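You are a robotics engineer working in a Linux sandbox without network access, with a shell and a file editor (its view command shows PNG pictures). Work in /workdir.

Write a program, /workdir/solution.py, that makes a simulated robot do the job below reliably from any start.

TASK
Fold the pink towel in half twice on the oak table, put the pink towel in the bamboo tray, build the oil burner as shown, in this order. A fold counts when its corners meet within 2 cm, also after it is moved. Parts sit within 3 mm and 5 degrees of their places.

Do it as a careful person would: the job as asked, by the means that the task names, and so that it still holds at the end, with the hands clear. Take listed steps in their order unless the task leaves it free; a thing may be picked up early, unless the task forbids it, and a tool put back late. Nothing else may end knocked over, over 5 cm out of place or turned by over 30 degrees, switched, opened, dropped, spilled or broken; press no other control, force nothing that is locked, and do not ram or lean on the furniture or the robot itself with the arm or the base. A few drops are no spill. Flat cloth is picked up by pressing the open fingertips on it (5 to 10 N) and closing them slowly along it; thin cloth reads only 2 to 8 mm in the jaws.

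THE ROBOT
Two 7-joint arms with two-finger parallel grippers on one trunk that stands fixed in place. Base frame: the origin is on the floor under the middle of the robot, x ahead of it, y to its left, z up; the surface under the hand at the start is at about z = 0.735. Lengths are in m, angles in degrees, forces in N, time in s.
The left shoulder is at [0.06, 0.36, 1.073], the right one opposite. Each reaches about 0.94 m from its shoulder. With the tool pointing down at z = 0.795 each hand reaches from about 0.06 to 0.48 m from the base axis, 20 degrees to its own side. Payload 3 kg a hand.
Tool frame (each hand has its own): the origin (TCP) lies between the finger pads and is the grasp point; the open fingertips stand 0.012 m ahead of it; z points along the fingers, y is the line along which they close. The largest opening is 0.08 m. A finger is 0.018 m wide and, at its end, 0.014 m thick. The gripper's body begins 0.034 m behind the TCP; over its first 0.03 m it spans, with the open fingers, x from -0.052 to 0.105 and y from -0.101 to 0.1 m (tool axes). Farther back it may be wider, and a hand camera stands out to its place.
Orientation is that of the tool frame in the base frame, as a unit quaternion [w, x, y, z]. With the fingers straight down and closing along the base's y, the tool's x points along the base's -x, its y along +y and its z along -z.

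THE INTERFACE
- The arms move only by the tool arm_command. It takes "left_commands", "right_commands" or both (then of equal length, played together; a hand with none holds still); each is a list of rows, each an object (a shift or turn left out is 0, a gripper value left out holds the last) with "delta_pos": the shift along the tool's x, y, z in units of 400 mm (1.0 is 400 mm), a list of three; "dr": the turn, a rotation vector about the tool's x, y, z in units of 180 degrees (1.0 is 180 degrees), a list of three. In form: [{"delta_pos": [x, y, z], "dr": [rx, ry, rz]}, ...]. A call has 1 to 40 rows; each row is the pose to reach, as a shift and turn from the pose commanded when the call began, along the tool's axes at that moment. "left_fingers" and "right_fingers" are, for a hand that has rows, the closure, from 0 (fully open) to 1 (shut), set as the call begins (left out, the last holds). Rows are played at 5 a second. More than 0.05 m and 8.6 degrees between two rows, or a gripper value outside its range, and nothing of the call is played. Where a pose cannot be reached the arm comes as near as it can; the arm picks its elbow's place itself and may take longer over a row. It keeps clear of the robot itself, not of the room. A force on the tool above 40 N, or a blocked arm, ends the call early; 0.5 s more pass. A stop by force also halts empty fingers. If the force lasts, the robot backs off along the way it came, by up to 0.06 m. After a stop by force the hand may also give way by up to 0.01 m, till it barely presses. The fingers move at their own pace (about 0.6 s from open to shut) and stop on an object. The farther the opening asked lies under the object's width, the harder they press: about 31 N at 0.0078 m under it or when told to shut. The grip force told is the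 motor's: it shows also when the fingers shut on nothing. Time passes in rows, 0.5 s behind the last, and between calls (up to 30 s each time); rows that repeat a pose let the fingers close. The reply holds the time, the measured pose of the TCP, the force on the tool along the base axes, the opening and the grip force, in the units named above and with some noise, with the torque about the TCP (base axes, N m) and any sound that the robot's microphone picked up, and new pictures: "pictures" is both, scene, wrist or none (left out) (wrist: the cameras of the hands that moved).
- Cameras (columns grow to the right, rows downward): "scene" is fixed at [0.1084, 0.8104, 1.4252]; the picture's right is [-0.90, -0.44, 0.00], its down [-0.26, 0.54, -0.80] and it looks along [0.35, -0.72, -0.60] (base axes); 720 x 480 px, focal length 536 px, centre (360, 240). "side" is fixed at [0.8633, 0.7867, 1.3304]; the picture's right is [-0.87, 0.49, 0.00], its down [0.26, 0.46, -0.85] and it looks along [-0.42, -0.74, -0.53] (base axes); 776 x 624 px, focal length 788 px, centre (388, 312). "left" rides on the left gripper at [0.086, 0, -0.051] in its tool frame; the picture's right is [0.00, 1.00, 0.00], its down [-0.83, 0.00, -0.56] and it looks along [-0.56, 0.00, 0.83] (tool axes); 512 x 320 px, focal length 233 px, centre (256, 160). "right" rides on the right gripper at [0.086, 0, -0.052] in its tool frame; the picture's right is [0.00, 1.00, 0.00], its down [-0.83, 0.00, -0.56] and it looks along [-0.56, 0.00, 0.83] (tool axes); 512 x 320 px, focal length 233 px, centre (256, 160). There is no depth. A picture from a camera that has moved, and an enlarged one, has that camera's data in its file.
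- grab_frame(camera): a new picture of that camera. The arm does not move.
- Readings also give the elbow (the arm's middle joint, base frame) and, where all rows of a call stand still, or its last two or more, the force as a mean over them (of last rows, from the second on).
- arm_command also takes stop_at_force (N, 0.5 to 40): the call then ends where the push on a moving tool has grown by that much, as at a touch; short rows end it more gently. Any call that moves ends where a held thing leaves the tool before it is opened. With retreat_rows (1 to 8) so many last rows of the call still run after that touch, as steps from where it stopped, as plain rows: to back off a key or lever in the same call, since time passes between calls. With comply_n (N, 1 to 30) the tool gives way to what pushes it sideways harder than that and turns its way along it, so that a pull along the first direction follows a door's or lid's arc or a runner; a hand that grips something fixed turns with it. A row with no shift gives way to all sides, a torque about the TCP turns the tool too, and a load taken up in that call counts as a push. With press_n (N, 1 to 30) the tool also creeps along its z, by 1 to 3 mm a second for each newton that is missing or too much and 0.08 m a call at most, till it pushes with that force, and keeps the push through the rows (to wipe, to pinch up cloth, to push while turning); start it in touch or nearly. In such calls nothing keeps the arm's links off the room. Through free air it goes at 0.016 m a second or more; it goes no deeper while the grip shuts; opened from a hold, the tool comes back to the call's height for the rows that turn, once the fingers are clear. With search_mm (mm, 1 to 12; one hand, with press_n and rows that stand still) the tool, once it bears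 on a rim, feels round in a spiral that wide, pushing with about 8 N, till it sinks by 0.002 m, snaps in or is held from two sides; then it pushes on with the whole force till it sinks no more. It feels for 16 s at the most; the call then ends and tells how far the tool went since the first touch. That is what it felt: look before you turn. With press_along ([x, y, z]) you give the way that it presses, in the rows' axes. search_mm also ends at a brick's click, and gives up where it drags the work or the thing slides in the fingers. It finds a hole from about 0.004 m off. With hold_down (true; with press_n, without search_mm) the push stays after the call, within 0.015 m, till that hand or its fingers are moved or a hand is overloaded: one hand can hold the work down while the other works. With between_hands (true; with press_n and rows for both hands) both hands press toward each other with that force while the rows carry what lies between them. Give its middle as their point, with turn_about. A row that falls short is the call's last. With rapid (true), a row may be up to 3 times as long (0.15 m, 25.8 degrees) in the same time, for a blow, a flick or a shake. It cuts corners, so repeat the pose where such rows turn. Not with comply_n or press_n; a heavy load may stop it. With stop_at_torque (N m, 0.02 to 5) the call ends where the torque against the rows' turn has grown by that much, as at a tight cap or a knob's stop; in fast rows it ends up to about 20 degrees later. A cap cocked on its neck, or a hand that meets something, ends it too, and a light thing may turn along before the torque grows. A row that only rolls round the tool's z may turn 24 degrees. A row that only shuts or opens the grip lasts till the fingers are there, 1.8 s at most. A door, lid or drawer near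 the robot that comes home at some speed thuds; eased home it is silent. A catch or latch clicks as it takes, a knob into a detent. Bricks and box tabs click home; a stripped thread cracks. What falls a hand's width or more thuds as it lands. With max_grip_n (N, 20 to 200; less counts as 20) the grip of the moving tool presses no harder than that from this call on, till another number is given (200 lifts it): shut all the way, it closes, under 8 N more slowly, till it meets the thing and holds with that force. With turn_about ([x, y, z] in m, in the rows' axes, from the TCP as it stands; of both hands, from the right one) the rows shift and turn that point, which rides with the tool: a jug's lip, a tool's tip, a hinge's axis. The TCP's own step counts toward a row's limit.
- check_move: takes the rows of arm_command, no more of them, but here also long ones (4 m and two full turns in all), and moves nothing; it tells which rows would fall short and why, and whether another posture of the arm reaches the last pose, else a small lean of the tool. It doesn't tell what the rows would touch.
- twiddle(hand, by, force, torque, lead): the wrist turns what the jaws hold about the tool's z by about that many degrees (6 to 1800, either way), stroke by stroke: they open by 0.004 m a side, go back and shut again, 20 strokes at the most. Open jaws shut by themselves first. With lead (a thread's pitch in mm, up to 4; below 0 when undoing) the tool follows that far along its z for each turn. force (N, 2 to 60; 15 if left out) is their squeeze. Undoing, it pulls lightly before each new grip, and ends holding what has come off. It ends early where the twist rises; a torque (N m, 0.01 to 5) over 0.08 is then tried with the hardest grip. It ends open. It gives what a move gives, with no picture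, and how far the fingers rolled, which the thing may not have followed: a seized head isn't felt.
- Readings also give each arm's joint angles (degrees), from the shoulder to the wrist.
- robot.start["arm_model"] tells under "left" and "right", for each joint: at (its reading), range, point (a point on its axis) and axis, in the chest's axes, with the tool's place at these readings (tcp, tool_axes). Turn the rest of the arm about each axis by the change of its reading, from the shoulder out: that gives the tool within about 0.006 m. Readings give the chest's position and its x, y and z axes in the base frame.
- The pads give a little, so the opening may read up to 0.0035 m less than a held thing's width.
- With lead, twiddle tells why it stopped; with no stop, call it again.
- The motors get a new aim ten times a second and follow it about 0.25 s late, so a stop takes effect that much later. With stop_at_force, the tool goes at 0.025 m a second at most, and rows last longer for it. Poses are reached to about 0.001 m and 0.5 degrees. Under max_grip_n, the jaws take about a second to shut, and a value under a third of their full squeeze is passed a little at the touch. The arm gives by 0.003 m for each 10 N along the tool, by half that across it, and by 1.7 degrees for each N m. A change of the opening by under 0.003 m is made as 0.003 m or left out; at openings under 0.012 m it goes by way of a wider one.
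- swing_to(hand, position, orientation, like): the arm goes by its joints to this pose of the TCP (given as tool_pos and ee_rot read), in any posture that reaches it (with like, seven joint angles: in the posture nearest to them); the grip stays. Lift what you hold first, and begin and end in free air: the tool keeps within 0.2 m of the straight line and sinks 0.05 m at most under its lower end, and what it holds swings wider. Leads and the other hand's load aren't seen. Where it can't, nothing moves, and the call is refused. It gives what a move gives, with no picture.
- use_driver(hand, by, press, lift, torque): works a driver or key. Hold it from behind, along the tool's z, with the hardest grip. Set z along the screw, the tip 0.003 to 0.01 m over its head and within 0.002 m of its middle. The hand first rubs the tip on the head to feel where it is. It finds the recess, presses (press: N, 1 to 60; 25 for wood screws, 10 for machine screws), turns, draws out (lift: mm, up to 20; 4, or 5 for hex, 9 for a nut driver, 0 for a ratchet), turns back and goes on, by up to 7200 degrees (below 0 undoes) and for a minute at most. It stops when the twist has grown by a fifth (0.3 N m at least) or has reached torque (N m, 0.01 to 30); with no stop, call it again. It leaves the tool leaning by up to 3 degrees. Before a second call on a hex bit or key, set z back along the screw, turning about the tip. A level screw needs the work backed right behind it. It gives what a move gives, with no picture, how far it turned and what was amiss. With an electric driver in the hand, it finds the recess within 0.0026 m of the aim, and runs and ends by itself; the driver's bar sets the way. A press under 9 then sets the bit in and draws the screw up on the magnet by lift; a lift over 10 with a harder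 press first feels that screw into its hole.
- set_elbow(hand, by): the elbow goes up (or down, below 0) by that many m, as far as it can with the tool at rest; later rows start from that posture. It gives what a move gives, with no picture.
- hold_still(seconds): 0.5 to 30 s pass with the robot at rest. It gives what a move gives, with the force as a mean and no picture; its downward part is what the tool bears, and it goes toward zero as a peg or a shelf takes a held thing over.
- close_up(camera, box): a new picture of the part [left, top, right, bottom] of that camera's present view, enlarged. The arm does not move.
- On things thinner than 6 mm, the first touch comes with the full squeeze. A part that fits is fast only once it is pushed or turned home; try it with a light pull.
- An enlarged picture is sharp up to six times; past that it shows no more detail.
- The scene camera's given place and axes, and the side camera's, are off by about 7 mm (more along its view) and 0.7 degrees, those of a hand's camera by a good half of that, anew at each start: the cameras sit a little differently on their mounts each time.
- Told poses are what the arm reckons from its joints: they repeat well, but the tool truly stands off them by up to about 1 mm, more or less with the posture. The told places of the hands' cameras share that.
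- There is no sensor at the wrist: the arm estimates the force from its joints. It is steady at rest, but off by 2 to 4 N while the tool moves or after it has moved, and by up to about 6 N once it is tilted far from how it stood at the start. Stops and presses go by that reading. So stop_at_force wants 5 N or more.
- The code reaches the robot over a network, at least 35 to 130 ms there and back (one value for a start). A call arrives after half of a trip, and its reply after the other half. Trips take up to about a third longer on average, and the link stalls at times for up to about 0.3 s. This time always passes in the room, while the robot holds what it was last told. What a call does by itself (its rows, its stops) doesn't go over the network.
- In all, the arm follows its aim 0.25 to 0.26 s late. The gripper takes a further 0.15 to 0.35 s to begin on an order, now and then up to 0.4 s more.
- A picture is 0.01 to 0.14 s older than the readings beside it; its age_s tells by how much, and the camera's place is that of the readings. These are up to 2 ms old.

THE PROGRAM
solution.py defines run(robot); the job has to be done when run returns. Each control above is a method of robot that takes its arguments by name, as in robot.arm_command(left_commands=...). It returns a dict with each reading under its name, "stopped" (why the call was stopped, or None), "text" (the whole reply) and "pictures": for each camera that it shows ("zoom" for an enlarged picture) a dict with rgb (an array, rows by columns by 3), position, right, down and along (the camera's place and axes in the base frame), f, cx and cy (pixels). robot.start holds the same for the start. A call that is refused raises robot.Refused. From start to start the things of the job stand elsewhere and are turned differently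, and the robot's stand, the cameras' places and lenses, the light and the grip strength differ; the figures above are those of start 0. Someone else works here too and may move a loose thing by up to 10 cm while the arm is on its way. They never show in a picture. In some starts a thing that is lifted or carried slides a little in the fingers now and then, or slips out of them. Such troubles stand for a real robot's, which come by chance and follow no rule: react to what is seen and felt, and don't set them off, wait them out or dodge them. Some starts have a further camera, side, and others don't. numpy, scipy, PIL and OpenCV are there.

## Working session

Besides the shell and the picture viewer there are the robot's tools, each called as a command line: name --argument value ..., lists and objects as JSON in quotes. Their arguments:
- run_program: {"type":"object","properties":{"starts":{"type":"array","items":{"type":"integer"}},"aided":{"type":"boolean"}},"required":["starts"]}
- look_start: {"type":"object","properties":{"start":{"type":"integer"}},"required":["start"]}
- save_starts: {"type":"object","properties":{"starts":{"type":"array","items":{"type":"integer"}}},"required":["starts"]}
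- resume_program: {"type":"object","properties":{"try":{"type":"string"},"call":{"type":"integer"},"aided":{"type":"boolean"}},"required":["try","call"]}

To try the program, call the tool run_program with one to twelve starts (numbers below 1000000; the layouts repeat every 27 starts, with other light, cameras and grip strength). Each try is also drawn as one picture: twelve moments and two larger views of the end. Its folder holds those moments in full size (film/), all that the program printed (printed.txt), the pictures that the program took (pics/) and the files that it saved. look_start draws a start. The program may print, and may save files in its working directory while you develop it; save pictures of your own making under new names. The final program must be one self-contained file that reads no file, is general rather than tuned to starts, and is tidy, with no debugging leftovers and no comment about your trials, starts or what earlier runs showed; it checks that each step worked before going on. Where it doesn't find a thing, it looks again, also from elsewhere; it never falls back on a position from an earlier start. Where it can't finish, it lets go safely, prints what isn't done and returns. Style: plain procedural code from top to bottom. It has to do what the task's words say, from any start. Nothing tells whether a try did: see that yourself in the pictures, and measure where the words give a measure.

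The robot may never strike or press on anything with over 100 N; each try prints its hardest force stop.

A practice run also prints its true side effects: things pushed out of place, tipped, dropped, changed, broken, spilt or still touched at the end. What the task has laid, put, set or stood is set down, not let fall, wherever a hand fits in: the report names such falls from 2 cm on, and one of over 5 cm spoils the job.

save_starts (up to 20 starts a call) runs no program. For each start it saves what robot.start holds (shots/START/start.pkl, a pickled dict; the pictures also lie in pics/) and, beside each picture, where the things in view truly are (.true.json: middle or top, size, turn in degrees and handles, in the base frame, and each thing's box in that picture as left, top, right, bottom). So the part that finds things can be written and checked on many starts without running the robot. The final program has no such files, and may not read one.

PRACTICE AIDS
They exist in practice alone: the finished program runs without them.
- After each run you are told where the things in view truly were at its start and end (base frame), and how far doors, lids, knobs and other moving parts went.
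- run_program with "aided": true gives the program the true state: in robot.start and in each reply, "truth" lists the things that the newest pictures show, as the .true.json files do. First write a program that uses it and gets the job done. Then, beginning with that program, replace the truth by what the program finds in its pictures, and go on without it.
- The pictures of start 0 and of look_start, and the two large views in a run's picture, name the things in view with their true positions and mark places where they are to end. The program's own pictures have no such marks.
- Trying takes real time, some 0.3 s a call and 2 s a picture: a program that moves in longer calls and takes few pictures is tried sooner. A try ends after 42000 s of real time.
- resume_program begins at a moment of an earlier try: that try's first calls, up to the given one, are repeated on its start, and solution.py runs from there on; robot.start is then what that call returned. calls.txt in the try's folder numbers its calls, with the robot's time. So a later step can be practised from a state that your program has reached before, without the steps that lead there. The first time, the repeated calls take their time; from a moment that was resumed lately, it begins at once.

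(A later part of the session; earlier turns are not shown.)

run_program --starts '[29,30,31,32,33,36,39,40,41,45,64,52]' --aided true

```text
start 29: the program ran to its end; ended at 540 s after 294 calls; force stops 3, the hardest at 44 N; side effects: none; picture: runs/074_start29/film.png
truly, at the start (base frame, m): pink towel middle [0.55, -0.074, 0.754], its own corners [[0.551, -0.006, 0.738], [0.428, -0.101, 0.738], [0.634, -0.185, 0.74], [0.641, 0.035, 0.741]], 34% lying open; oak table top [0.685, -0.09, 0.735], turned -90.0 degrees; bamboo tray top [0.545, -0.435, 0.74], turned -90.0 degrees; burner base middle [0.613, 0.245, 0.746], turned -90.0 degrees; unlit tealight middle [0.49, 0.094, 0.743], turned -142.0 degrees; burner chimney middle [0.748, 0.223, 0.769], turned -14.0 degrees; oil dish middle [0.482, 0.295, 0.749], turned 95.0 degrees; geranium oil bottle middle [0.432, 0.41, 0.765], turned -139.0 degrees; geranium oil bottle middle [0.462, 0.034, 0.765], turned 160.0 degrees; burner parts tray middle [0.535, 0.255, 0.739], turned -90.0 degrees; oil burner leaflet middle [0.824, -0.043, 0.868], turned -93.0 degrees; bamboo tray middle [0.545, -0.435, 0.745], turned -90.0 degrees
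truly, at the end (base frame, m): pink towel middle [0.553, -0.429, 0.752], its own corners [[0.631, -0.506, 0.762], [0.637, -0.508, 0.743], [0.643, -0.506, 0.748], [0.645, -0.508, 0.757]], 26% lying open; oak table top [0.685, -0.09, 0.735], turned -90.0 degrees; bamboo tray top [0.545, -0.435, 0.74], turned -90.0 degrees; burner base middle [0.613, 0.247, 0.746], turned -92.0 degrees; unlit tealight middle [0.612, 0.247, 0.755], turned 66.0 degrees; burner chimney middle [0.613, 0.247, 0.781], turned -16.0 degrees; oil dish middle [0.614, 0.246, 0.818], turned 103.0 degrees; geranium oil bottle middle [0.616, 0.307, 0.777], turned -118.0 degrees; geranium oil bottle middle [0.61, 0.187, 0.777], turned 135.0 degrees; bamboo tray middle [0.545, -0.435, 0.745], turned -90.0 degrees; face scrub tube middle [0.614, -0.862, 1.125], turned -179.0 degrees; burner parts tray middle [0.535, 0.255, 0.739], turned -90.0 degrees; day cream jar middle [0.399, -0.872, 1.077], turned -179.0 degrees; face scrub tube middle [0.697, -0.86, 1.125], turned -179.0 degrees
truly, parts that move: till cash drawer slides from 0 (shut) to 300 (open) mm: 0 at the start, 0 to 0 on the way, 0 at the end

start 30: the program ran to its end; ended at 771 s after 385 calls; force stops 0; side effects: gt towel is still touched; picture: runs/074_start30/film.png
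truly, at the start (base frame, m): pink towel middle [0.664, -0.053, 0.754], its own corners [[0.632, 0.008, 0.738], [0.572, -0.136, 0.738], [0.796, -0.106, 0.739], [0.701, 0.097, 0.739]], 34% lying open; oak table top [0.785, -0.04, 0.735], turned -90.0 degrees; bamboo tray top [0.645, -0.385, 0.74], turned -90.0 degrees; burner base middle [0.774, 0.249, 0.746], turned -126.0 degrees; unlit tealight middle [0.62, 0.436, 0.743], turned 129.0 degrees; burner chimney middle [0.631, 0.248, 0.773], turned -55.0 degrees; oil dish middle [0.561, 0.133, 0.746], turned 68.0 degrees; geranium oil bottle middle [0.709, 0.485, 0.765], turned -51.0 degrees; geranium oil bottle middle [0.524, 0.521, 0.765], turned -18.0 degrees; burner parts tray middle [0.708, 0.247, 0.739], turned -99.0 degrees; bamboo tray middle [0.645, -0.385, 0.745], turned -90.0 degrees
truly, at the end (base frame, m): pink towel middle [0.565, -0.332, 0.791], its own corners [[0.618, -0.373, 0.75], [0.628, -0.341, 0.751], [0.614, -0.383, 0.76], [0.576, -0.369, 0.743]], 16% lying open; oak table top [0.785, -0.04, 0.735], turned -90.0 degrees; bamboo tray top [0.645, -0.385, 0.74], turned -90.0 degrees; burner base middle [0.774, 0.249, 0.746], turned -126.0 degrees; unlit tealight middle [0.62, 0.436, 0.743], turned 129.0 degrees; burner chimney middle [0.545, 0.341, 0.769], turned -54.0 degrees; oil dish middle [0.522, 0.226, 0.745], turned -51.0 degrees; geranium oil bottle middle [0.709, 0.485, 0.765], turned -51.0 degrees; geranium oil bottle middle [0.524, 0.521, 0.765], turned -18.0 degrees; bamboo tray middle [0.645, -0.385, 0.745], turned -90.0 degrees; burner parts tray middle [0.708, 0.247, 0.739], turned -99.0 degrees; oil burner leaflet middle [1.007, -0.116, 0.868], turned -93.0 degrees
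truly, parts that move: till cash drawer slides from 0 (shut) to 300 (open) mm: 0 at the start, 0 to 0 on the way, 0 at the end; foot soak pump slides from 0 (shut) to 13 (open) mm: -0 at the start, -0 to -0 on the way, -0 at the end; tan lotion pump slides from 0 (shut) to 13 (open) mm: -0 at the start, -0 to -0 on the way, -0 at the end

start 31: the program ran to its end; ended at 784 s after 405 calls; force stops 2, the hardest at 40 N; side effects: gt towel is still touched; picture: runs/074_start31/film.png
truly, at the start (base frame, m): pink towel middle [0.657, -0.123, 0.755], its own corners [[0.631, -0.052, 0.738], [0.549, -0.187, 0.738], [0.779, -0.203, 0.738], [0.672, -0.001, 0.738]], 33% lying open; oak table top [0.785, -0.09, 0.735], turned -90.0 degrees; bamboo tray top [0.645, -0.435, 0.74], turned -90.0 degrees; burner base middle [0.746, 0.174, 0.746], turned -109.0 degrees; unlit tealight middle [0.474, 0.316, 0.743], turned 81.0 degrees; burner chimney middle [0.673, 0.268, 0.773], turned -109.0 degrees; oil dish middle [0.705, 0.341, 0.746], turned 90.0 degrees; geranium oil bottle middle [0.476, 0.393, 0.765], turned 169.0 degrees; geranium oil bottle middle [0.472, 0.01, 0.765], turned 13.0 degrees; bamboo tray middle [0.645, -0.435, 0.745], turned -90.0 degrees; burner parts tray middle [0.676, 0.209, 0.739], turned -109.0 degrees; oil burner leaflet middle [0.984, -0.098, 0.868], turned -86.0 degrees
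truly, at the end (base frame, m): pink towel middle [0.568, -0.31, 0.773], its own corners [[0.532, -0.194, 0.738], [0.53, -0.372, 0.743], [0.548, -0.423, 0.752], [0.558, -0.248, 0.738]], 21% lying open; oak table top [0.785, -0.09, 0.735], turned -90.0 degrees; bamboo tray top [0.647, -0.441, 0.74], turned -88.0 degrees; burner base middle [0.746, 0.174, 0.746], turned -109.0 degrees; unlit tealight middle [0.474, 0.316, 0.743], turned 81.0 degrees; burner chimney middle [0.673, 0.268, 0.773], turned -109.0 degrees; oil dish middle [0.705, 0.341, 0.746], turned 90.0 degrees; geranium oil bottle middle [0.476, 0.393, 0.765], turned 169.0 degrees; geranium oil bottle middle [0.584, 0.274, 0.769], turned 13.0 degrees; bamboo tray middle [0.647, -0.441, 0.745], turned -88.0 degrees; burner parts tray middle [0.676, 0.209, 0.739], turned -109.0 degrees; oil burner leaflet middle [0.984, -0.098, 0.868], turned -86.0 degrees
truly, parts that move: till cash drawer slides from 0 (shut) to 300 (open) mm: 0 at the start, 0 to 0 on the way, 0 at the end

start 32: the program ran to its end; ended at 756 s after 408 calls; force stops 1, the hardest at 57 N; side effects: gt towel is still touched; picture: runs/074_start32/film.png
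truly, at the start (base frame, m): pink towel middle [0.576, -0.082, 0.755], its own corners [[0.574, -0.012, 0.738], [0.458, -0.119, 0.738], [0.675, -0.184, 0.74], [0.64, 0.035, 0.738]], 32% lying open; oak table top [0.685, -0.09, 0.735], turned -90.0 degrees; bamboo tray top [0.545, -0.435, 0.74], turned -90.0 degrees; burner base middle [0.663, 0.135, 0.746], turned -102.0 degrees; unlit tealight middle [0.378, 0.168, 0.743], turned -67.0 degrees; burner chimney middle [0.425, 0.45, 0.769], turned -5.0 degrees; oil dish middle [0.643, 0.396, 0.745], turned 69.0 degrees; geranium oil bottle middle [0.588, 0.144, 0.769], turned 2.0 degrees; geranium oil bottle middle [0.46, 0.334, 0.765], turned -103.0 degrees; bamboo tray middle [0.545, -0.435, 0.745], turned -90.0 degrees; burner parts tray middle [0.589, 0.161, 0.739], turned -102.0 degrees; oil burner leaflet middle [0.888, 0.007, 0.868], turned -91.0 degrees
truly, at the end (base frame, m): pink towel middle [0.486, -0.335, 0.776], its own corners [[0.428, -0.331, 0.758], [0.521, -0.472, 0.782], [0.507, -0.404, 0.744], [0.481, -0.186, 0.74]], 28% lying open; oak table top [0.685, -0.09, 0.735], turned -90.0 degrees; bamboo tray top [0.549, -0.433, 0.74], turned -89.0 degrees; burner base middle [0.664, 0.135, 0.746], turned -101.0 degrees; unlit tealight middle [0.378, 0.168, 0.743], turned -67.0 degrees; burner chimney middle [0.425, 0.45, 0.769], turned -5.0 degrees; oil dish middle [0.643, 0.396, 0.745], turned 69.0 degrees; geranium oil bottle middle [0.645, 0.292, 0.765], turned 2.0 degrees; geranium oil bottle middle [0.46, 0.334, 0.765], turned -103.0 degrees; bamboo tray middle [0.549, -0.433, 0.745], turned -89.0 degrees; burner parts tray middle [0.59, 0.161, 0.739], turned -101.0 degrees; oil burner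 leaflet middle [0.888, 0.007, 0.868], turned -91.0 degrees
truly, parts that move: foot soak pump slides from 0 (shut) to 13 (open) mm: -0 at the start, -0 to -0 on the way, -0 at the end; tan lotion pump slides from 0 (shut) to 13 (open) mm: -0 at the start, -0 to -0 on the way, -0 at the end

start 33: the program ran to its end; ended at 753 s after 388 calls; force stops 0; side effects: none; picture: runs/074_start33/film.png
truly, at the start (base frame, m): pink towel middle [0.595, -0.125, 0.754], its own corners [[0.572, -0.054, 0.738], [0.486, -0.184, 0.738], [0.714, -0.206, 0.738], [0.634, 0.004, 0.738]], 33% lying open; oak table top [0.685, -0.09, 0.735], turned -90.0 degrees; bamboo tray top [0.545, -0.435, 0.74], turned -90.0 degrees; burner base middle [0.668, 0.208, 0.746], turned -69.0 degrees; unlit tealight middle [0.445, 0.474, 0.743], turned -9.0 degrees; burner chimney middle [0.559, 0.435, 0.769], turned 165.0 degrees; oil dish middle [0.372, 0.291, 0.745], turned -23.0 degrees; geranium oil bottle middle [0.581, 0.1, 0.769], turned 156.0 degrees; geranium oil bottle middle [0.388, 0.117, 0.765], turned 4.0 degrees; burner parts tray middle [0.591, 0.189, 0.739], turned -69.0 degrees; oil burner leaflet middle [0.893, -0.097, 0.868], turned -97.0 degrees; bamboo tray middle [0.545, -0.435, 0.745], turned -90.0 degrees
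truly, at the end (base frame, m): pink towel middle [0.517, -0.101, 0.74], its own corners [[0.356, 0.081, 0.738], [0.412, -0.311, 0.739], [0.607, -0.288, 0.755], [0.581, 0.095, 0.754]], 85% lying open; oak table top [0.685, -0.09, 0.735], turned -90.0 degrees; bamboo tray top [0.545, -0.435, 0.74], turned -90.0 degrees; burner base middle [0.668, 0.208, 0.746], turned -69.0 degrees; unlit tealight middle [0.445, 0.474, 0.743], turned -9.0 degrees; burner chimney middle [0.559, 0.435, 0.769], turned 165.0 degrees; oil dish middle [0.372, 0.291, 0.745], turned -23.0 degrees; geranium oil bottle middle [0.586, 0.331, 0.765], turned 156.0 degrees; geranium oil bottle middle [0.467, 0.292, 0.765], turned 3.0 degrees; oil burner leaflet middle [0.893, -0.097, 0.868], turned -97.0 degrees; burner parts tray middle [0.591, 0.189, 0.739], turned -69.0 degrees

start 36: the program ran to its end; ended at 809 s after 392 calls; force stops 1, the hardest at 40 N; side effects: none; picture: runs/074_start36/film.png
truly, at the start (base frame, m): pink towel middle [0.551, -0.072, 0.755], its own corners [[0.557, -0.003, 0.738], [0.43, -0.088, 0.738], [0.632, -0.185, 0.74], [0.612, 0.028, 0.738]], 32% lying open; oak table top [0.635, -0.09, 0.735], turned -90.0 degrees; bamboo tray top [0.495, -0.435, 0.74], turned -90.0 degrees; burner base middle [0.639, 0.157, 0.746], turned -91.0 degrees; unlit tealight middle [0.477, 0.102, 0.747], turned -171.0 degrees; burner chimney middle [0.54, 0.225, 0.773], turned -91.0 degrees; oil dish middle [0.407, 0.398, 0.745], turned -107.0 degrees; geranium oil bottle middle [0.376, 0.122, 0.765], turned -135.0 degrees; geranium oil bottle middle [0.47, 0.206, 0.769], turned -174.0 degrees; bamboo tray middle [0.495, -0.435, 0.745],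 turned -90.0 degrees; burner parts tray middle [0.561, 0.169, 0.739], turned -91.0 degrees; oil burner leaflet middle [0.844, -0.188, 0.868], turned -93.0 degrees
truly, at the end (base frame, m): pink towel middle [0.499, -0.084, 0.74], its own corners [[0.386, -0.297, 0.738], [0.343, 0.1, 0.738], [0.566, 0.118, 0.76], [0.597, -0.265, 0.745]], 85% lying open; oak table top [0.635, -0.09, 0.735], turned -90.0 degrees; bamboo tray top [0.495, -0.435, 0.74], turned -90.0 degrees; burner base middle [0.641, 0.159, 0.746], turned -92.0 degrees; unlit tealight middle [0.479, 0.174, 0.747], turned -132.0 degrees; burner chimney middle [0.537, 0.331, 0.769], turned -92.0 degrees; oil dish middle [0.407, 0.398, 0.745], turned -107.0 degrees; geranium oil bottle middle [0.496, 0.412, 0.765], turned -135.0 degrees; geranium oil bottle middle [0.395, 0.272, 0.765], turned -174.0 degrees; oil burner leaflet middle [0.844, -0.188, 0.868], turned -93.0 degrees; burner parts tray middle [0.563, 0.172, 0.739], turned -92.0 degrees

start 39: the program ran to its end; ended at 801 s after 389 calls; force stops 0; side effects: none; picture: runs/074_start39/film.png
truly, at the start (base frame, m): pink towel middle [0.645, -0.095, 0.754], its own corners [[0.635, -0.026, 0.738], [0.527, -0.135, 0.738], [0.746, -0.19, 0.74], [0.712, 0.035, 0.74]], 35% lying open; oak table top [0.735, -0.04, 0.735], turned -90.0 degrees; bamboo tray top [0.595, -0.385, 0.74], turned -90.0 degrees; burner base middle [0.69, 0.205, 0.746], turned -97.0 degrees; unlit tealight middle [0.692, 0.462, 0.743], turned 35.0 degrees; burner chimney middle [0.598, 0.282, 0.773], turned -97.0 degrees; oil dish middle [0.483, 0.424, 0.745], turned -68.0 degrees; geranium oil bottle middle [0.424, 0.231, 0.765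], turned 85.0 degrees; geranium oil bottle middle [0.608, 0.22, 0.769], turned -83.0 degrees; burner parts tray middle [0.613, 0.225, 0.739], turned -97.0 degrees; bamboo tray middle [0.595, -0.385, 0.745], turned -90.0 degrees; oil burner leaflet middle [0.884, -0.159, 0.868], turned -93.0 degrees
truly, at the end (base frame, m): pink towel middle [0.486, 0.03, 0.751], its own corners [[0.56, 0.205, 0.746], [0.501, 0.056, 0.738], [0.539, -0.192, 0.738], [0.565, 0.115, 0.745]], 41% lying open; oak table top [0.735, -0.04, 0.735], turned -90.0 degrees; bamboo tray top [0.595, -0.385, 0.74], turned -90.0 degrees; burner base middle [0.69, 0.205, 0.746], turned -97.0 degrees; unlit tealight middle [0.692, 0.462, 0.743], turned 35.0 degrees; burner chimney middle [0.614, 0.38, 0.769], turned -97.0 degrees; oil dish middle [0.483, 0.424, 0.745], turned -68.0 degrees; geranium oil bottle middle [0.573, 0.459, 0.765], turned 85.0 degrees; geranium oil bottle middle [0.712, 0.36, 0.765], turned -83.0 degrees; till cash key middle [0.309, 0.687, 1.074], slid to -0.0 (shut 0.0, open 0.002); oil burner leaflet middle [0.884, -0.159, 0.868], turned -93.0 degrees; burner parts tray middle [0.613, 0.225, 0.739], turned -97.0 degrees; bamboo tray middle [0.595, -0.385, 0.745], turned -90.0 degrees
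truly, parts that move: till cash key slides from 0 (shut) to 2 (open) mm: -0 at the start, -0 to -0 on the way, -0 at the end

start 40: the program ran to its end; ended at 783 s after 401 calls; force stops 2, the hardest at 45 N; side effects: none; picture: runs/074_start40/film.png
truly, at the start (base frame, m): pink towel middle [0.66, -0.146, 0.753], its own corners [[0.641, -0.078, 0.738], [0.547, -0.2, 0.738], [0.773, -0.227, 0.739], [0.696, -0.009, 0.738]], 35% lying open; oak table top [0.785, -0.09, 0.735], turned -90.0 degrees; bamboo tray top [0.645, -0.435, 0.74], turned -90.0 degrees; burner base middle [0.729, 0.25, 0.746], turned -87.0 degrees; unlit tealight middle [0.527, 0.056, 0.743], turned -152.0 degrees; burner chimney middle [0.715, 0.432, 0.769], turned -150.0 degrees; oil dish middle [0.466, 0.2, 0.745], turned 27.0 degrees; geranium oil bottle middle [0.552, 0.297, 0.769], turned 139.0 degrees; geranium oil bottle middle [0.478, 0.28, 0.765], turned 111.0 degrees; burner parts tray middle [0.651, 0.256, 0.739], turned -87.0 degrees; oil burner leaflet middle [0.972, -0.213, 0.868], turned -81.0 degrees; bamboo tray middle [0.645, -0.435, 0.745], turned -90.0 degrees
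truly, at the end (base frame, m): pink towel middle [0.675, -0.421, 0.752], its own corners [[0.749, -0.506, 0.743], [0.754, -0.505, 0.77], [0.766, -0.498, 0.751], [0.75, -0.51, 0.749]], 26% lying open; oak table top [0.785, -0.09, 0.735], turned -90.0 degrees; bamboo tray top [0.665, -0.431, 0.74], turned -92.0 degrees; burner base middle [0.729, 0.25, 0.746], turned -87.0 degrees; unlit tealight middle [0.564, 0.193, 0.747], turned -142.0 degrees; burner chimney middle [0.715, 0.432, 0.769], turned -150.0 degrees; oil dish middle [0.466, 0.2, 0.745], turned 27.0 degrees; geranium oil bottle middle [0.552, 0.297, 0.769], turned 139.0 degrees; geranium oil bottle middle [0.478, 0.28, 0.765], turned 111.0 degrees; oil burner leaflet middle [0.972, -0.213, 0.868], turned -81.0 degrees; burner parts tray middle [0.651, 0.256, 0.739], turned -87.0 degrees; bamboo tray middle [0.665, -0.431, 0.745], turned -92.0 degrees
truly, parts that move: till cash drawer slides from 0 (shut) to 300 (open) mm: 0 at the start, 0 to 0 on the way, 0 at the end

start 41: the program ran to its end; ended at 117 s after 50 calls; force stops 0; side effects: none; picture: runs/074_start41/film.png
truly, at the start (base frame, m): pink towel middle [0.593, 0.059, 0.754], its own corners [[0.547, 0.117, 0.738], [0.511, -0.035, 0.738], [0.724, 0.027, 0.74], [0.595, 0.181, 0.751]], 32% lying open; oak table top [0.635, 0.06, 0.735], turned -90.0 degrees; bamboo tray top [0.495, -0.285, 0.74], turned -90.0 degrees; burner base middle [0.618, 0.281, 0.746], turned -89.0 degrees; unlit tealight middle [0.499, 0.272, 0.747], turned 32.0 degrees; burner chimney middle [0.516, 0.343, 0.773], turned -89.0 degrees; oil dish middle [0.338, 0.194, 0.745], turned 5.0 degrees; geranium oil bottle middle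 [0.365, 0.315, 0.765], turned 80.0 degrees; geranium oil bottle middle [0.386, 0.573, 0.765], turned -41.0 degrees; burner parts tray middle [0.54, 0.289, 0.739], turned -89.0 degrees; oil burner leaflet middle [0.839, 0.117, 0.868], turned -92.0 degrees; bamboo tray middle [0.495, -0.285, 0.745], turned -90.0 degrees
truly, at the end (base frame, m): pink towel middle [0.593, 0.059, 0.754], its own corners [[0.547, 0.117, 0.738], [0.511, -0.035, 0.738], [0.724, 0.027, 0.74], [0.595, 0.181, 0.751]], 32% lying open; oak table top [0.635, 0.06, 0.735], turned -90.0 degrees; bamboo tray top [0.495, -0.285, 0.74], turned -90.0 degrees; burner base middle [0.618, 0.281, 0.746], turned -89.0 degrees; unlit tealight middle [0.499, 0.272, 0.747], turned 32.0 degrees; burner chimney middle [0.518, 0.444, 0.769], turned -88.0 degrees; oil dish middle [0.338, 0.194, 0.745], turned 5.0 degrees; geranium oil bottle middle [0.398, 0.443, 0.765], turned 80.0 degrees; geranium oil bottle middle [0.386, 0.573, 0.765], turned -41.0 degrees; face scrub tube middle [0.564, -0.712, 1.125], turned -179.0 degrees; face scrub tube middle [0.562, -0.771, 1.125], turned -178.0 degrees; day cream jar middle [0.349, -0.722, 1.077], turned -179.0 degrees; face scrub tube middle [0.476, -0.773, 1.125], turned 178.0 degrees; day cream jar middle [0.257, -0.725, 1.077], turned -61.0 degrees; rose toner bottle middle [0.508, -0.713, 0.832], turned 167.0 degrees; rose toner bottle middle [0.585, -0.715, 0.832], turned 142.0 degrees

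start 45: the program ran to its end; ended at 772 s after 396 calls; force stops 1, the hardest at 40 N; side effects: gt towel is still touched; picture: runs/074_start45/film.png
truly, at the start (base frame, m): pink towel middle [0.491, -0.026, 0.754], its own corners [[0.48, 0.047, 0.738], [0.373, -0.065, 0.738], [0.592, -0.12, 0.739], [0.566, 0.093, 0.741]], 34% lying open; oak table top [0.585, -0.04, 0.735], turned -90.0 degrees; bamboo tray top [0.445, -0.385, 0.74], turned -90.0 degrees; burner base middle [0.491, 0.273, 0.746], turned -91.0 degrees; unlit tealight middle [0.351, 0.224, 0.747], turned -77.0 degrees; burner chimney middle [0.618, 0.307, 0.769], turned -2.0 degrees; oil dish middle [0.405, 0.345, 0.749], turned 10.0 degrees; geranium oil bottle middle [0.361, 0.505, 0.765], turned 18.0 degrees; geranium oil bottle middle [0.467, 0.487, 0.765], turned -25.0 degrees; oil burner leaflet middle [0.787, -0.032, 0.868], turned -96.0 degrees; burner parts tray middle [0.413, 0.284, 0.739], turned -91.0 degrees; bamboo tray middle [0.445, -0.385, 0.745], turned -90.0 degrees
truly, at the end (base frame, m): pink towel middle [0.417, 0.146, 0.781], its own corners [[0.421, 0.187, 0.744], [0.41, -0.019, 0.748], [0.42, 0.156, 0.738], [0.421, 0.245, 0.745]], 24% lying open; oak table top [0.585, -0.04, 0.735], turned -90.0 degrees; bamboo tray top [0.445, -0.385, 0.74], turned -90.0 degrees; burner base middle [0.491, 0.273, 0.746], turned -91.0 degrees; unlit tealight middle [0.322, 0.227, 0.747], turned -100.0 degrees; burner chimney middle [0.626, 0.34, 0.769], turned -1.0 degrees; oil dish middle [0.405, 0.345, 0.749], turned 10.0 degrees; geranium oil bottle middle [0.361, 0.505, 0.765], turned 18.0 degrees; geranium oil bottle middle [0.467, 0.487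, 0.765], turned -25.0 degrees; burner parts tray middle [0.413, 0.284, 0.739], turned -91.0 degrees; bamboo tray middle [0.445, -0.385, 0.745], turned -90.0 degrees; oil burner leaflet middle [0.787, -0.032, 0.868], turned -96.0 degrees

start 64: the program ran to its end; ended at 539 s after 303 calls; force stops 1, the hardest at 40 N; side effects: none; picture: runs/074_start64/film.png
truly, at the start (base frame, m): pink towel middle [0.553, -0.009, 0.754], its own corners [[0.543, 0.056, 0.738], [0.433, -0.047, 0.738], [0.654, -0.102, 0.739], [0.618, 0.11, 0.739]], 34% lying open; oak table top [0.685, 0.01, 0.735], turned -90.0 degrees; bamboo tray top [0.545, -0.335, 0.74], turned -90.0 degrees; burner base middle [0.582, 0.377, 0.746], turned -124.0 degrees; unlit tealight middle [0.657, 0.183, 0.743], turned -113.0 degrees; burner chimney middle [0.494, 0.53, 0.769], turned -52.0 degrees; oil dish middle [0.514, 0.128, 0.745], turned 178.0 degrees; geranium oil bottle middle [0.359, 0.279, 0.765], turned 31.0 degrees; geranium oil bottle middle [0.428, 0.43, 0.769], turned 120.0 degrees; burner parts tray middle [0.535, 0.355, 0.739], turned -90.0 degrees
truly, at the end (base frame, m): pink towel middle [0.562, -0.329, 0.755], its own corners [[0.652, -0.406, 0.748], [0.647, -0.408, 0.743], [0.637, -0.414, 0.745], [0.651, -0.411, 0.76]], 24% lying open; oak table top [0.685, 0.01, 0.735], turned -90.0 degrees; bamboo tray top [0.545, -0.335, 0.74], turned -90.0 degrees; burner base middle [0.581, 0.378, 0.746], turned -124.0 degrees; unlit tealight middle [0.582, 0.378, 0.755], turned -133.0 degrees; burner chimney middle [0.581, 0.378, 0.781], turned -52.0 degrees; oil dish middle [0.581, 0.377, 0.818], turned -151.0 degrees; geranium oil bottle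 middle [0.615, 0.427, 0.777], turned -28.0 degrees; geranium oil bottle middle [0.547, 0.328, 0.777], turned 60.0 degrees; burner parts tray middle [0.535, 0.355, 0.739], turned -90.0 degrees; till cash key middle [0.259, 0.737, 1.074], slid to -0.0 (shut 0.0, open 0.002); bamboo tray middle [0.545, -0.335, 0.745], turned -90.0 degrees; rose toner bottle middle [0.558, -0.763, 0.832], turned 167.0 degrees; hand cream tube middle [0.459, -0.757, 0.812], turned -178.0 degrees; rose toner bottle middle [0.634, -0.766, 0.832], turned 142.0 degrees; till void key middle [0.259, 0.806, 1.096], slid to -0.0 (shut 0.0, open 0.002)
truly, parts that move: till cash key slides from 0 (shut) to 2 (open) mm: -0 at the start, -0 to -0 on the way, -0 at the end; till void key slides from 0 (shut) to 2 (open) mm: -0 at the start, -0 to -0 on the way, -0 at the end

start 52: the program ran to its end; ended at 877 s after 401 calls; force stops 0; side effects: none; picture: runs/074_start52/film.png
truly, at the start (base frame, m): pink towel middle [0.54, -0.001, 0.756], its own corners [[0.539, 0.067, 0.738], [0.424, -0.034, 0.738], [0.636, -0.111, 0.748], [0.597, 0.115, 0.738]], 31% lying open; oak table top [0.585, 0.01, 0.735], turned -90.0 degrees; bamboo tray top [0.445, -0.335, 0.74], turned -90.0 degrees; burner base middle [0.616, 0.345, 0.746], turned -103.0 degrees; unlit tealight middle [0.454, 0.192, 0.743], turned -19.0 degrees; burner chimney middle [0.537, 0.41, 0.773], turned -92.0 degrees; oil dish middle [0.455, 0.403, 0.749], turned -103.0 degrees; geranium oil bottle middle [0.334, 0.38, 0.765], turned 162.0 degrees; geranium oil bottle middle [0.352, 0.451, 0.765], turned 169.0 degrees; burner parts tray middle [0.543, 0.373, 0.739], turned -103.0 degrees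; oil burner leaflet middle [0.732, -0.106, 0.868], turned -84.0 degrees; bamboo tray middle [0.445, -0.335, 0.745], turned -90.0 degrees
truly, at the end (base frame, m): pink towel middle [0.475, -0.001, 0.741], its own corners [[0.316, 0.181, 0.738], [0.379, -0.211, 0.745], [0.534, -0.19, 0.743], [0.532, 0.196, 0.744]], 79% lying open; oak table top [0.585, 0.01, 0.735], turned -90.0 degrees; bamboo tray top [0.445, -0.335, 0.74], turned -90.0 degrees; burner base middle [0.616, 0.345, 0.746], turned -103.0 degrees; unlit tealight middle [0.486, 0.311, 0.747], turned 81.0 degrees; burner chimney middle [0.537, 0.41, 0.773], turned -92.0 degrees; oil dish middle [0.455, 0.403, 0.749], turned -103.0 degrees; geranium oil bottle middle [0.334, 0.38, 0.765], turned 162.0 degrees; geranium oil bottle middle [0.352, 0.451, 0.765], turned 169.0 degrees; oil burner leaflet middle [0.732, -0.106, 0.868], turned -84.0 degrees; burner parts tray middle [0.543, 0.373, 0.739], turned -103.0 degrees
```

```bash
cd /workdir; ls runs | tail -1; python3 dev/tt.py '074_*' 1100
```

```text
074_start64
== 074_start29 
@53 S.34 BB255 b12.7 T302 
@84 S.81 PB375 T355 
@121 S.89 PP403 e2.9 T361 @159 BEF L 24,-18,22 R 19,-4,38 m1.0 
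@170 STR L -1,-13 R -2,-1 [415,153 .96] e6.8 D60/14 @185 BEF -1,-2,12 22,29,64 31,45,65 hand 66,33 
@190 PAC spread 12 : -2,-1 8,-7 8,5 [210,157 .94] est14 !F40@199 b7.8 
@208 TRA spread 14 : 2,-6 0,-8 2,6 [209,160 .92] est15 teal:1.1/.88(0,747,1) chim:0.7/.63(0,747,0) dish:0.7/.66(0,808,0) !STOP:the left tool went since the first touch@274 bott:1.1/.65(0,747,60) bott:1.9/.71(0,747,60) 
END t 540.1 calls 294
== 074_start30 !slip@40 at-dish.47/2.2 
@64 S.34 BB254 T323 
@93 S.98 PP394 T361 @124 BEF L 25,-11,37 R 17,-10,27 
@134 STR L 0,-17 R 3,-5 [414,153 .96] D60/14 m1.7 
@148 STR L 3,-15 R 3,-3 [402,156 .94] e6.7 D60/14 @163 BEF 4,-2,17 10,19,46 18,36,49 hand 64,32 
@168 PAC spread 20 : 3,-3 11,-2 18,9 [205,156 .93] est29 
@172 S.26 1r(76) g7.0 1l(137) 1r(3) m1.0 1l(2) T480 <l:.05,.63 3,2> 1l(8) T481 <r:.15,.68 1,2> 1r(1) T354 
@287 S.81 PP401 e2.7 m1.0 T366 @318 BEF L 3,-11,37 R -3,-9,28 
@328 STR L -12,-10 R -31,4 [420,145 .93] e7.6 D60/14 m1.4 @344 BEF -25,-5,27 1,41,59 -9,47,65 hand 40,28 
@349 PAC spread 27 : -25,-5 -6,-20 -26,-8 [217,162 .87] est14 b10.1 
@366 TRA spread 46 : -29,3 -13,-13 -46,6 [210,162 .91] est42 
@370 S.25 1r(114) !slip@378 g9.3 m1.6 
NOTE cap 
END t 770.8 calls 385
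== 074_start31 
@36 S.33 BB253 m1.1 T308 
@66 S.56 1l(158) m1.6 1r(1) 1l(1) T480 <r:.09,.68 1,1> 1r(4) T356 
@141 S.99 BP402 e2.5 m1.0 T358 
@175 S.87 PP403 m1.1 T377 @207 BEF L 26,-10,38 R 18,-6,39 
@217 STR L 8,-10 R -1,-4 [410,155 .96] D50/11 m1.2 
@231 STR L 3,-11 R -1,-3 [409,156 .94] e7.3 D59/14 m1.2 @247 BEF -1,-3,14 17,9,49 8,20,46 hand 64,27 
@252 PAC spread 21 : -1,-3 13,-12 3,6 [211,159 .92] est21 !F40@261 b6.8 
@268 PAC spread 17 : 3,-4 10,-9 2,6 [203,159 .93] est17 b6.9 
@283 PAC spread 15 : 1,-1 5,-4 -2,9 [201,160 .92] est18 b9.7 
@301 TRA spread 28 : 2,-6 4,-13 -14,9 [211,162 .91] est33 
@305 S.26 1r(144) g7.0 m1.7 m1.3 m2.3 
@328 S.22 1r(87) g7.8 m1.1 m1.4 m1.2 m2.1 
@353 S.2 1r(54) g8.4 m1.5 1l(2) m1.1 1r(98) T330 
NOTE cap 
END t 784.4 calls 405
== 074_start32 
@36 S.32 BB256 b6.8 T334 
@65 S.96 PP402 e0.0 m1.2 e0.0 e2.9 T383 half? Ul 
@138 S.96 PB401 !slip@159 
@168 S.93 PP399 T367 @202 BEF L 25,-17,38 R 18,0,32 
@214 STR L 6,-7 R 3,4 [415,155 .95] D60/14 m1.0 
@229 STR L -0,-1 R 2,4 [410,155 .95] e6.6 D59/14 @244 BEF 2,5,15 19,11,48 12,26,38 hand 62,42 
@249 PAC spread 23 : 3,5 17,-3 7,18 [208,158 .94] est19 b7.3 !F40@261 
@264 PAC spread 21 : -1,7 9,-2 -1,16 [204,157 .95] est21 b7.3 
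@279 PAC spread 16 : 1,1 7,-3 -1,11 [201,157 .94] est15 b8.6 
@297 TRA spread 18 : -4,-3 1,-11 1,7 [209,165 .92] est21 b11.7 
@316 S.28 1r(137) g6.6 1l(24) 1r(2) T472 <l:.38,.23 4,2> 1l(2) b8.8 m1.0 T347 
@394 S.31 1r(118) g10.6 m1.5 
NOTE cap 
END t 755.7 calls 408
== 074_start33 
@47 S.33 BB257 T318 
@77 S.9 PB387 !slip@87 T362 
@110 S.89 PP398 e2.3 T357 @143 BEF L 23,-17,21 R 14,-5,38 
@154 STR L 1,-13 R -4,-2 [434,186 .76] 
@158 S.52 1r(91) m1.1 1l(40) Ur 1r(0) T480 <l:.78,.09 9,2> 1l(6) T351 
@236 S.8 PB400 e3.0 T361 
@267 S.89 PP400 e6.5 T368 @299 BEF L 5,-10,23 R 17,-10,24 Ul 
@315 STR L -13,1 R 4,-1 [441,185 .75] 
@317 S.47 1r(125) 1l(3) 1r(1) T480 <l:.75,.07 1,1> 1l(0) m1.1 T355 
NOTE cap 
END t 753.1 calls 388
== 074_start36 
@69 S.32 BB248 b7.9 b8.5 m1.0 T296 
@99 S.65 BP388 b7.6 T341 
@131 S.76 -P405 -B366 1l(155) m1.1 1r(3) 1l(38) !F40@174 T476 <r:.09,.49 1,1> 1r(2) T311 1l(4) T479 <l:.71,.05 2,3> 1l(1) T349 
@242 S.85 PP402 T368 @278 BEF L 7,-5,24 R 0,-4,32 Ul 
@293 STR L -8,-9 R -20,-0 [422,148 .91] e6.7 D61/14 @308 BEF -2,-1,19 2,12,48 43,51,50 hand 48,30 
@313 PAC spread 63 : -1,-1 -2,-6 51,29 [213,152 .90] est40 
@317 S.26 1r(36) g6.5 m1.1 1l(2) m1.1 T398 1r(3) T479 <l:.70,.04 2,2> 1l(0) T350 
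NOTE cap 
END t 808.5 calls 392
== 074_start39 
@58 S.35 B-269 1l(3) 1r(4) T482 <l:.83,.06 1,1> 1l(2) T358 
@110 S.88 PP401 !slip@119 e2.7 T361 @140 BEF L 22,-12,19 R 20,-5,25 
@150 STR L 7,-13 R 3,-1 [441,156 .90] 
@152 S.52 1l(157) m1.1 1r(43) b9.4 1l(5) 1r(3) T480 <r:.05,.64 2,3> 1r(1) T357 
@245 S.87 -P400 1l(129) m1.4 1r(54) b8.6 1l(3) b7.0 1r(10) b10.1 1l(3) T441 <r:.06,.05 2,79> 1r(5) T480 <l:.07,.74 0,1> 1l(4) T480 
NOTE cap 
END t 800.5 calls 389
== 074_start40 
@36 S.35 BB193 1l(1) 1r(2) T479 <l:.72,.07 2,2> 1l(1) T355 
@88 S.82 PP403 !slip@97 e2.9 m1.5 T367 @118 BEF L 25,-4,32 R 17,2,37 
@127 STR L 2,-6 R 0,5 [406,152 .97] e12.2 D60/14 @142 BEF 0,5,22 20,61,48 15,69,44 hand 63,43 
@147 PAC spread 21 : -2,6 17,-4 9,10 [207,162 .93] est16 !F40@156 b7.2 
@162 PAC spread 19 : -2,0 15,-9 5,5 [205,159 .94] est12 b7.6 
@180 TRA spread 19 : 2,-4 9,-9 5,10 [210,163 .92] est16 b10.1 
@197 TRA spread 20 : -10,-2 0,-10 -4,10 [211,160 .92] est20 
@201 S.26 1r(139) g7.6 m1.0 
@221 S.21 1r(19) g7.2 m1.1 m1.0 1l(1) m1.2 1r(31) b7.6 T480 <r:.87,.10 0,1> 1r(3) b6.8 T480 <l:.77,.06 1,1> 1l(1) m1.0 T349 
@319 S.79 PP392 e2.9 m1.0 T353 @350 BEF L 26,-8,38 R 15,-5,34 
@360 STR L 4,-11 R -2,0 [410,153 .96] e10.4 D59/14 m1.1 @376 BEF -2,-1,9 14,32,57 23,66,49 hand 63,38 bam20,4/0.61 
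@381 PAC spread 21 : -2,0 13,-15 9,-8 [212,161 .94] est22 b8.3 
@398 TRA spread 20 : -4,-1 8,-17 1,-5 [206,164 .94] est20 
NOTE cap 
END t 783.3 calls 401
== 074_start41 
END t 117.1 calls 50
== 074_start45 
@36 S.34 BB253 T303 
@65 S.79 PP375 !slip@87 e3.0 T360 @99 BEF L 27,-12,37 R 26,2,41 
@111 STR L 3,-18 R 8,-3 [422,151 .95] D59/14 @128 BEF 5,-4,14 11,11,43 29,49,51 hand 66,30 
@136 PAC spread 15 : 4,-2 10,-3 7,11 [206,157 .94] est22 b7.4 
@155 PAC spread 11 : -1,-6 1,-5 -0,5 [198,158 .95] est18 !F40@170 b8.9 
@177 TRA spread 19 : -2,-11 -1,-13 -2,6 [213,159 .92] est26 
@181 S.26 1r(152) g7.0 m1.3 m1.1 1l(108) m1.3 b12.9 1r(102) 
@230 S.21 1l(72) g12.6 m1.5 m1.1 
@264 S.2 1l(42) g9.2 m1.2 m1.8 m1.7 m3.3 1r(5) b7.8 1l(130) b13.7 1r(20) b10.7 1l(51) b7.8 T456 <r:.06,.86 1,71> 1r(73) b7.0 m1.1 T373 
@380 S.34 1l(132) g11.8 m1.4 
NOTE cap 
END t 772.1 calls 396
== 074_start52 
@40 S.31 --247 1l(67) 1r(2) b3.0 1l(2) T480 <r:.13,.76 2,88> 1r(91) T457 <l:.56,.05 36,2> 1l(36) T432 <r:.42,.72 2,68> 1r(2) T480 <l:.80,.07 5,1> 1l(6) T480 <r:.07,.76 2,54> 
@178 S.34 1l(81) g10.1 m1.5 1r(1) 1l(78) b7.5 T389 1r(1) T463 <r:.02,.80 76,2> 1r(2) T358 
@273 S.39 1l(20) g9.0 m1.0 1r(60) b6.6 1l(46) 1r(4) 1l(1) T446 <r:.04,.06 20,3> 1r(5) T480 <l:.52,.22 1,2> 1l(1) T356 
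NOTE cap 
END t 877.0 calls 401
== 074_start64 
@62 S.34 BB254 T306 
@94 S.89 PP395 T366 @126 BEF L 25,-6,25 R 16,-6,32 
@136 STR L 7,-13 R 5,-6 [412,153 .97] D60/14 m1.1 
@150 STR L 5,-5 R 5,-5 [410,156 .93] e7.9 D59/14 @165 BEF 5,-5,11 26,34,64 31,52,63 hand 68,34 
@170 PAC spread 21 : 5,-6 16,-13 9,-2 [211,160 .95] est22 b7.4 !F40@182 
@185 PAC spread 19 : 1,-3 15,-12 5,-2 [204,158 .96] est18 b7.3 
@200 PAC spread 7 : -3,5 0,-1 0,3 [199,159 .96] est11 b11.0 
@218 TRA spread 17 : 6,-10 8,-15 3,-14 [211,161 .90] est17 at-teal.74/2.7 teal:0.7/.90(0,747,1) chim:0.5/.62(0,747,0) dish:0.3/.80(0,808,1) bott:0.9/.56(0,747,60) bott:0.5/.68(0,747,60) 
END t 538.6 calls 303
```

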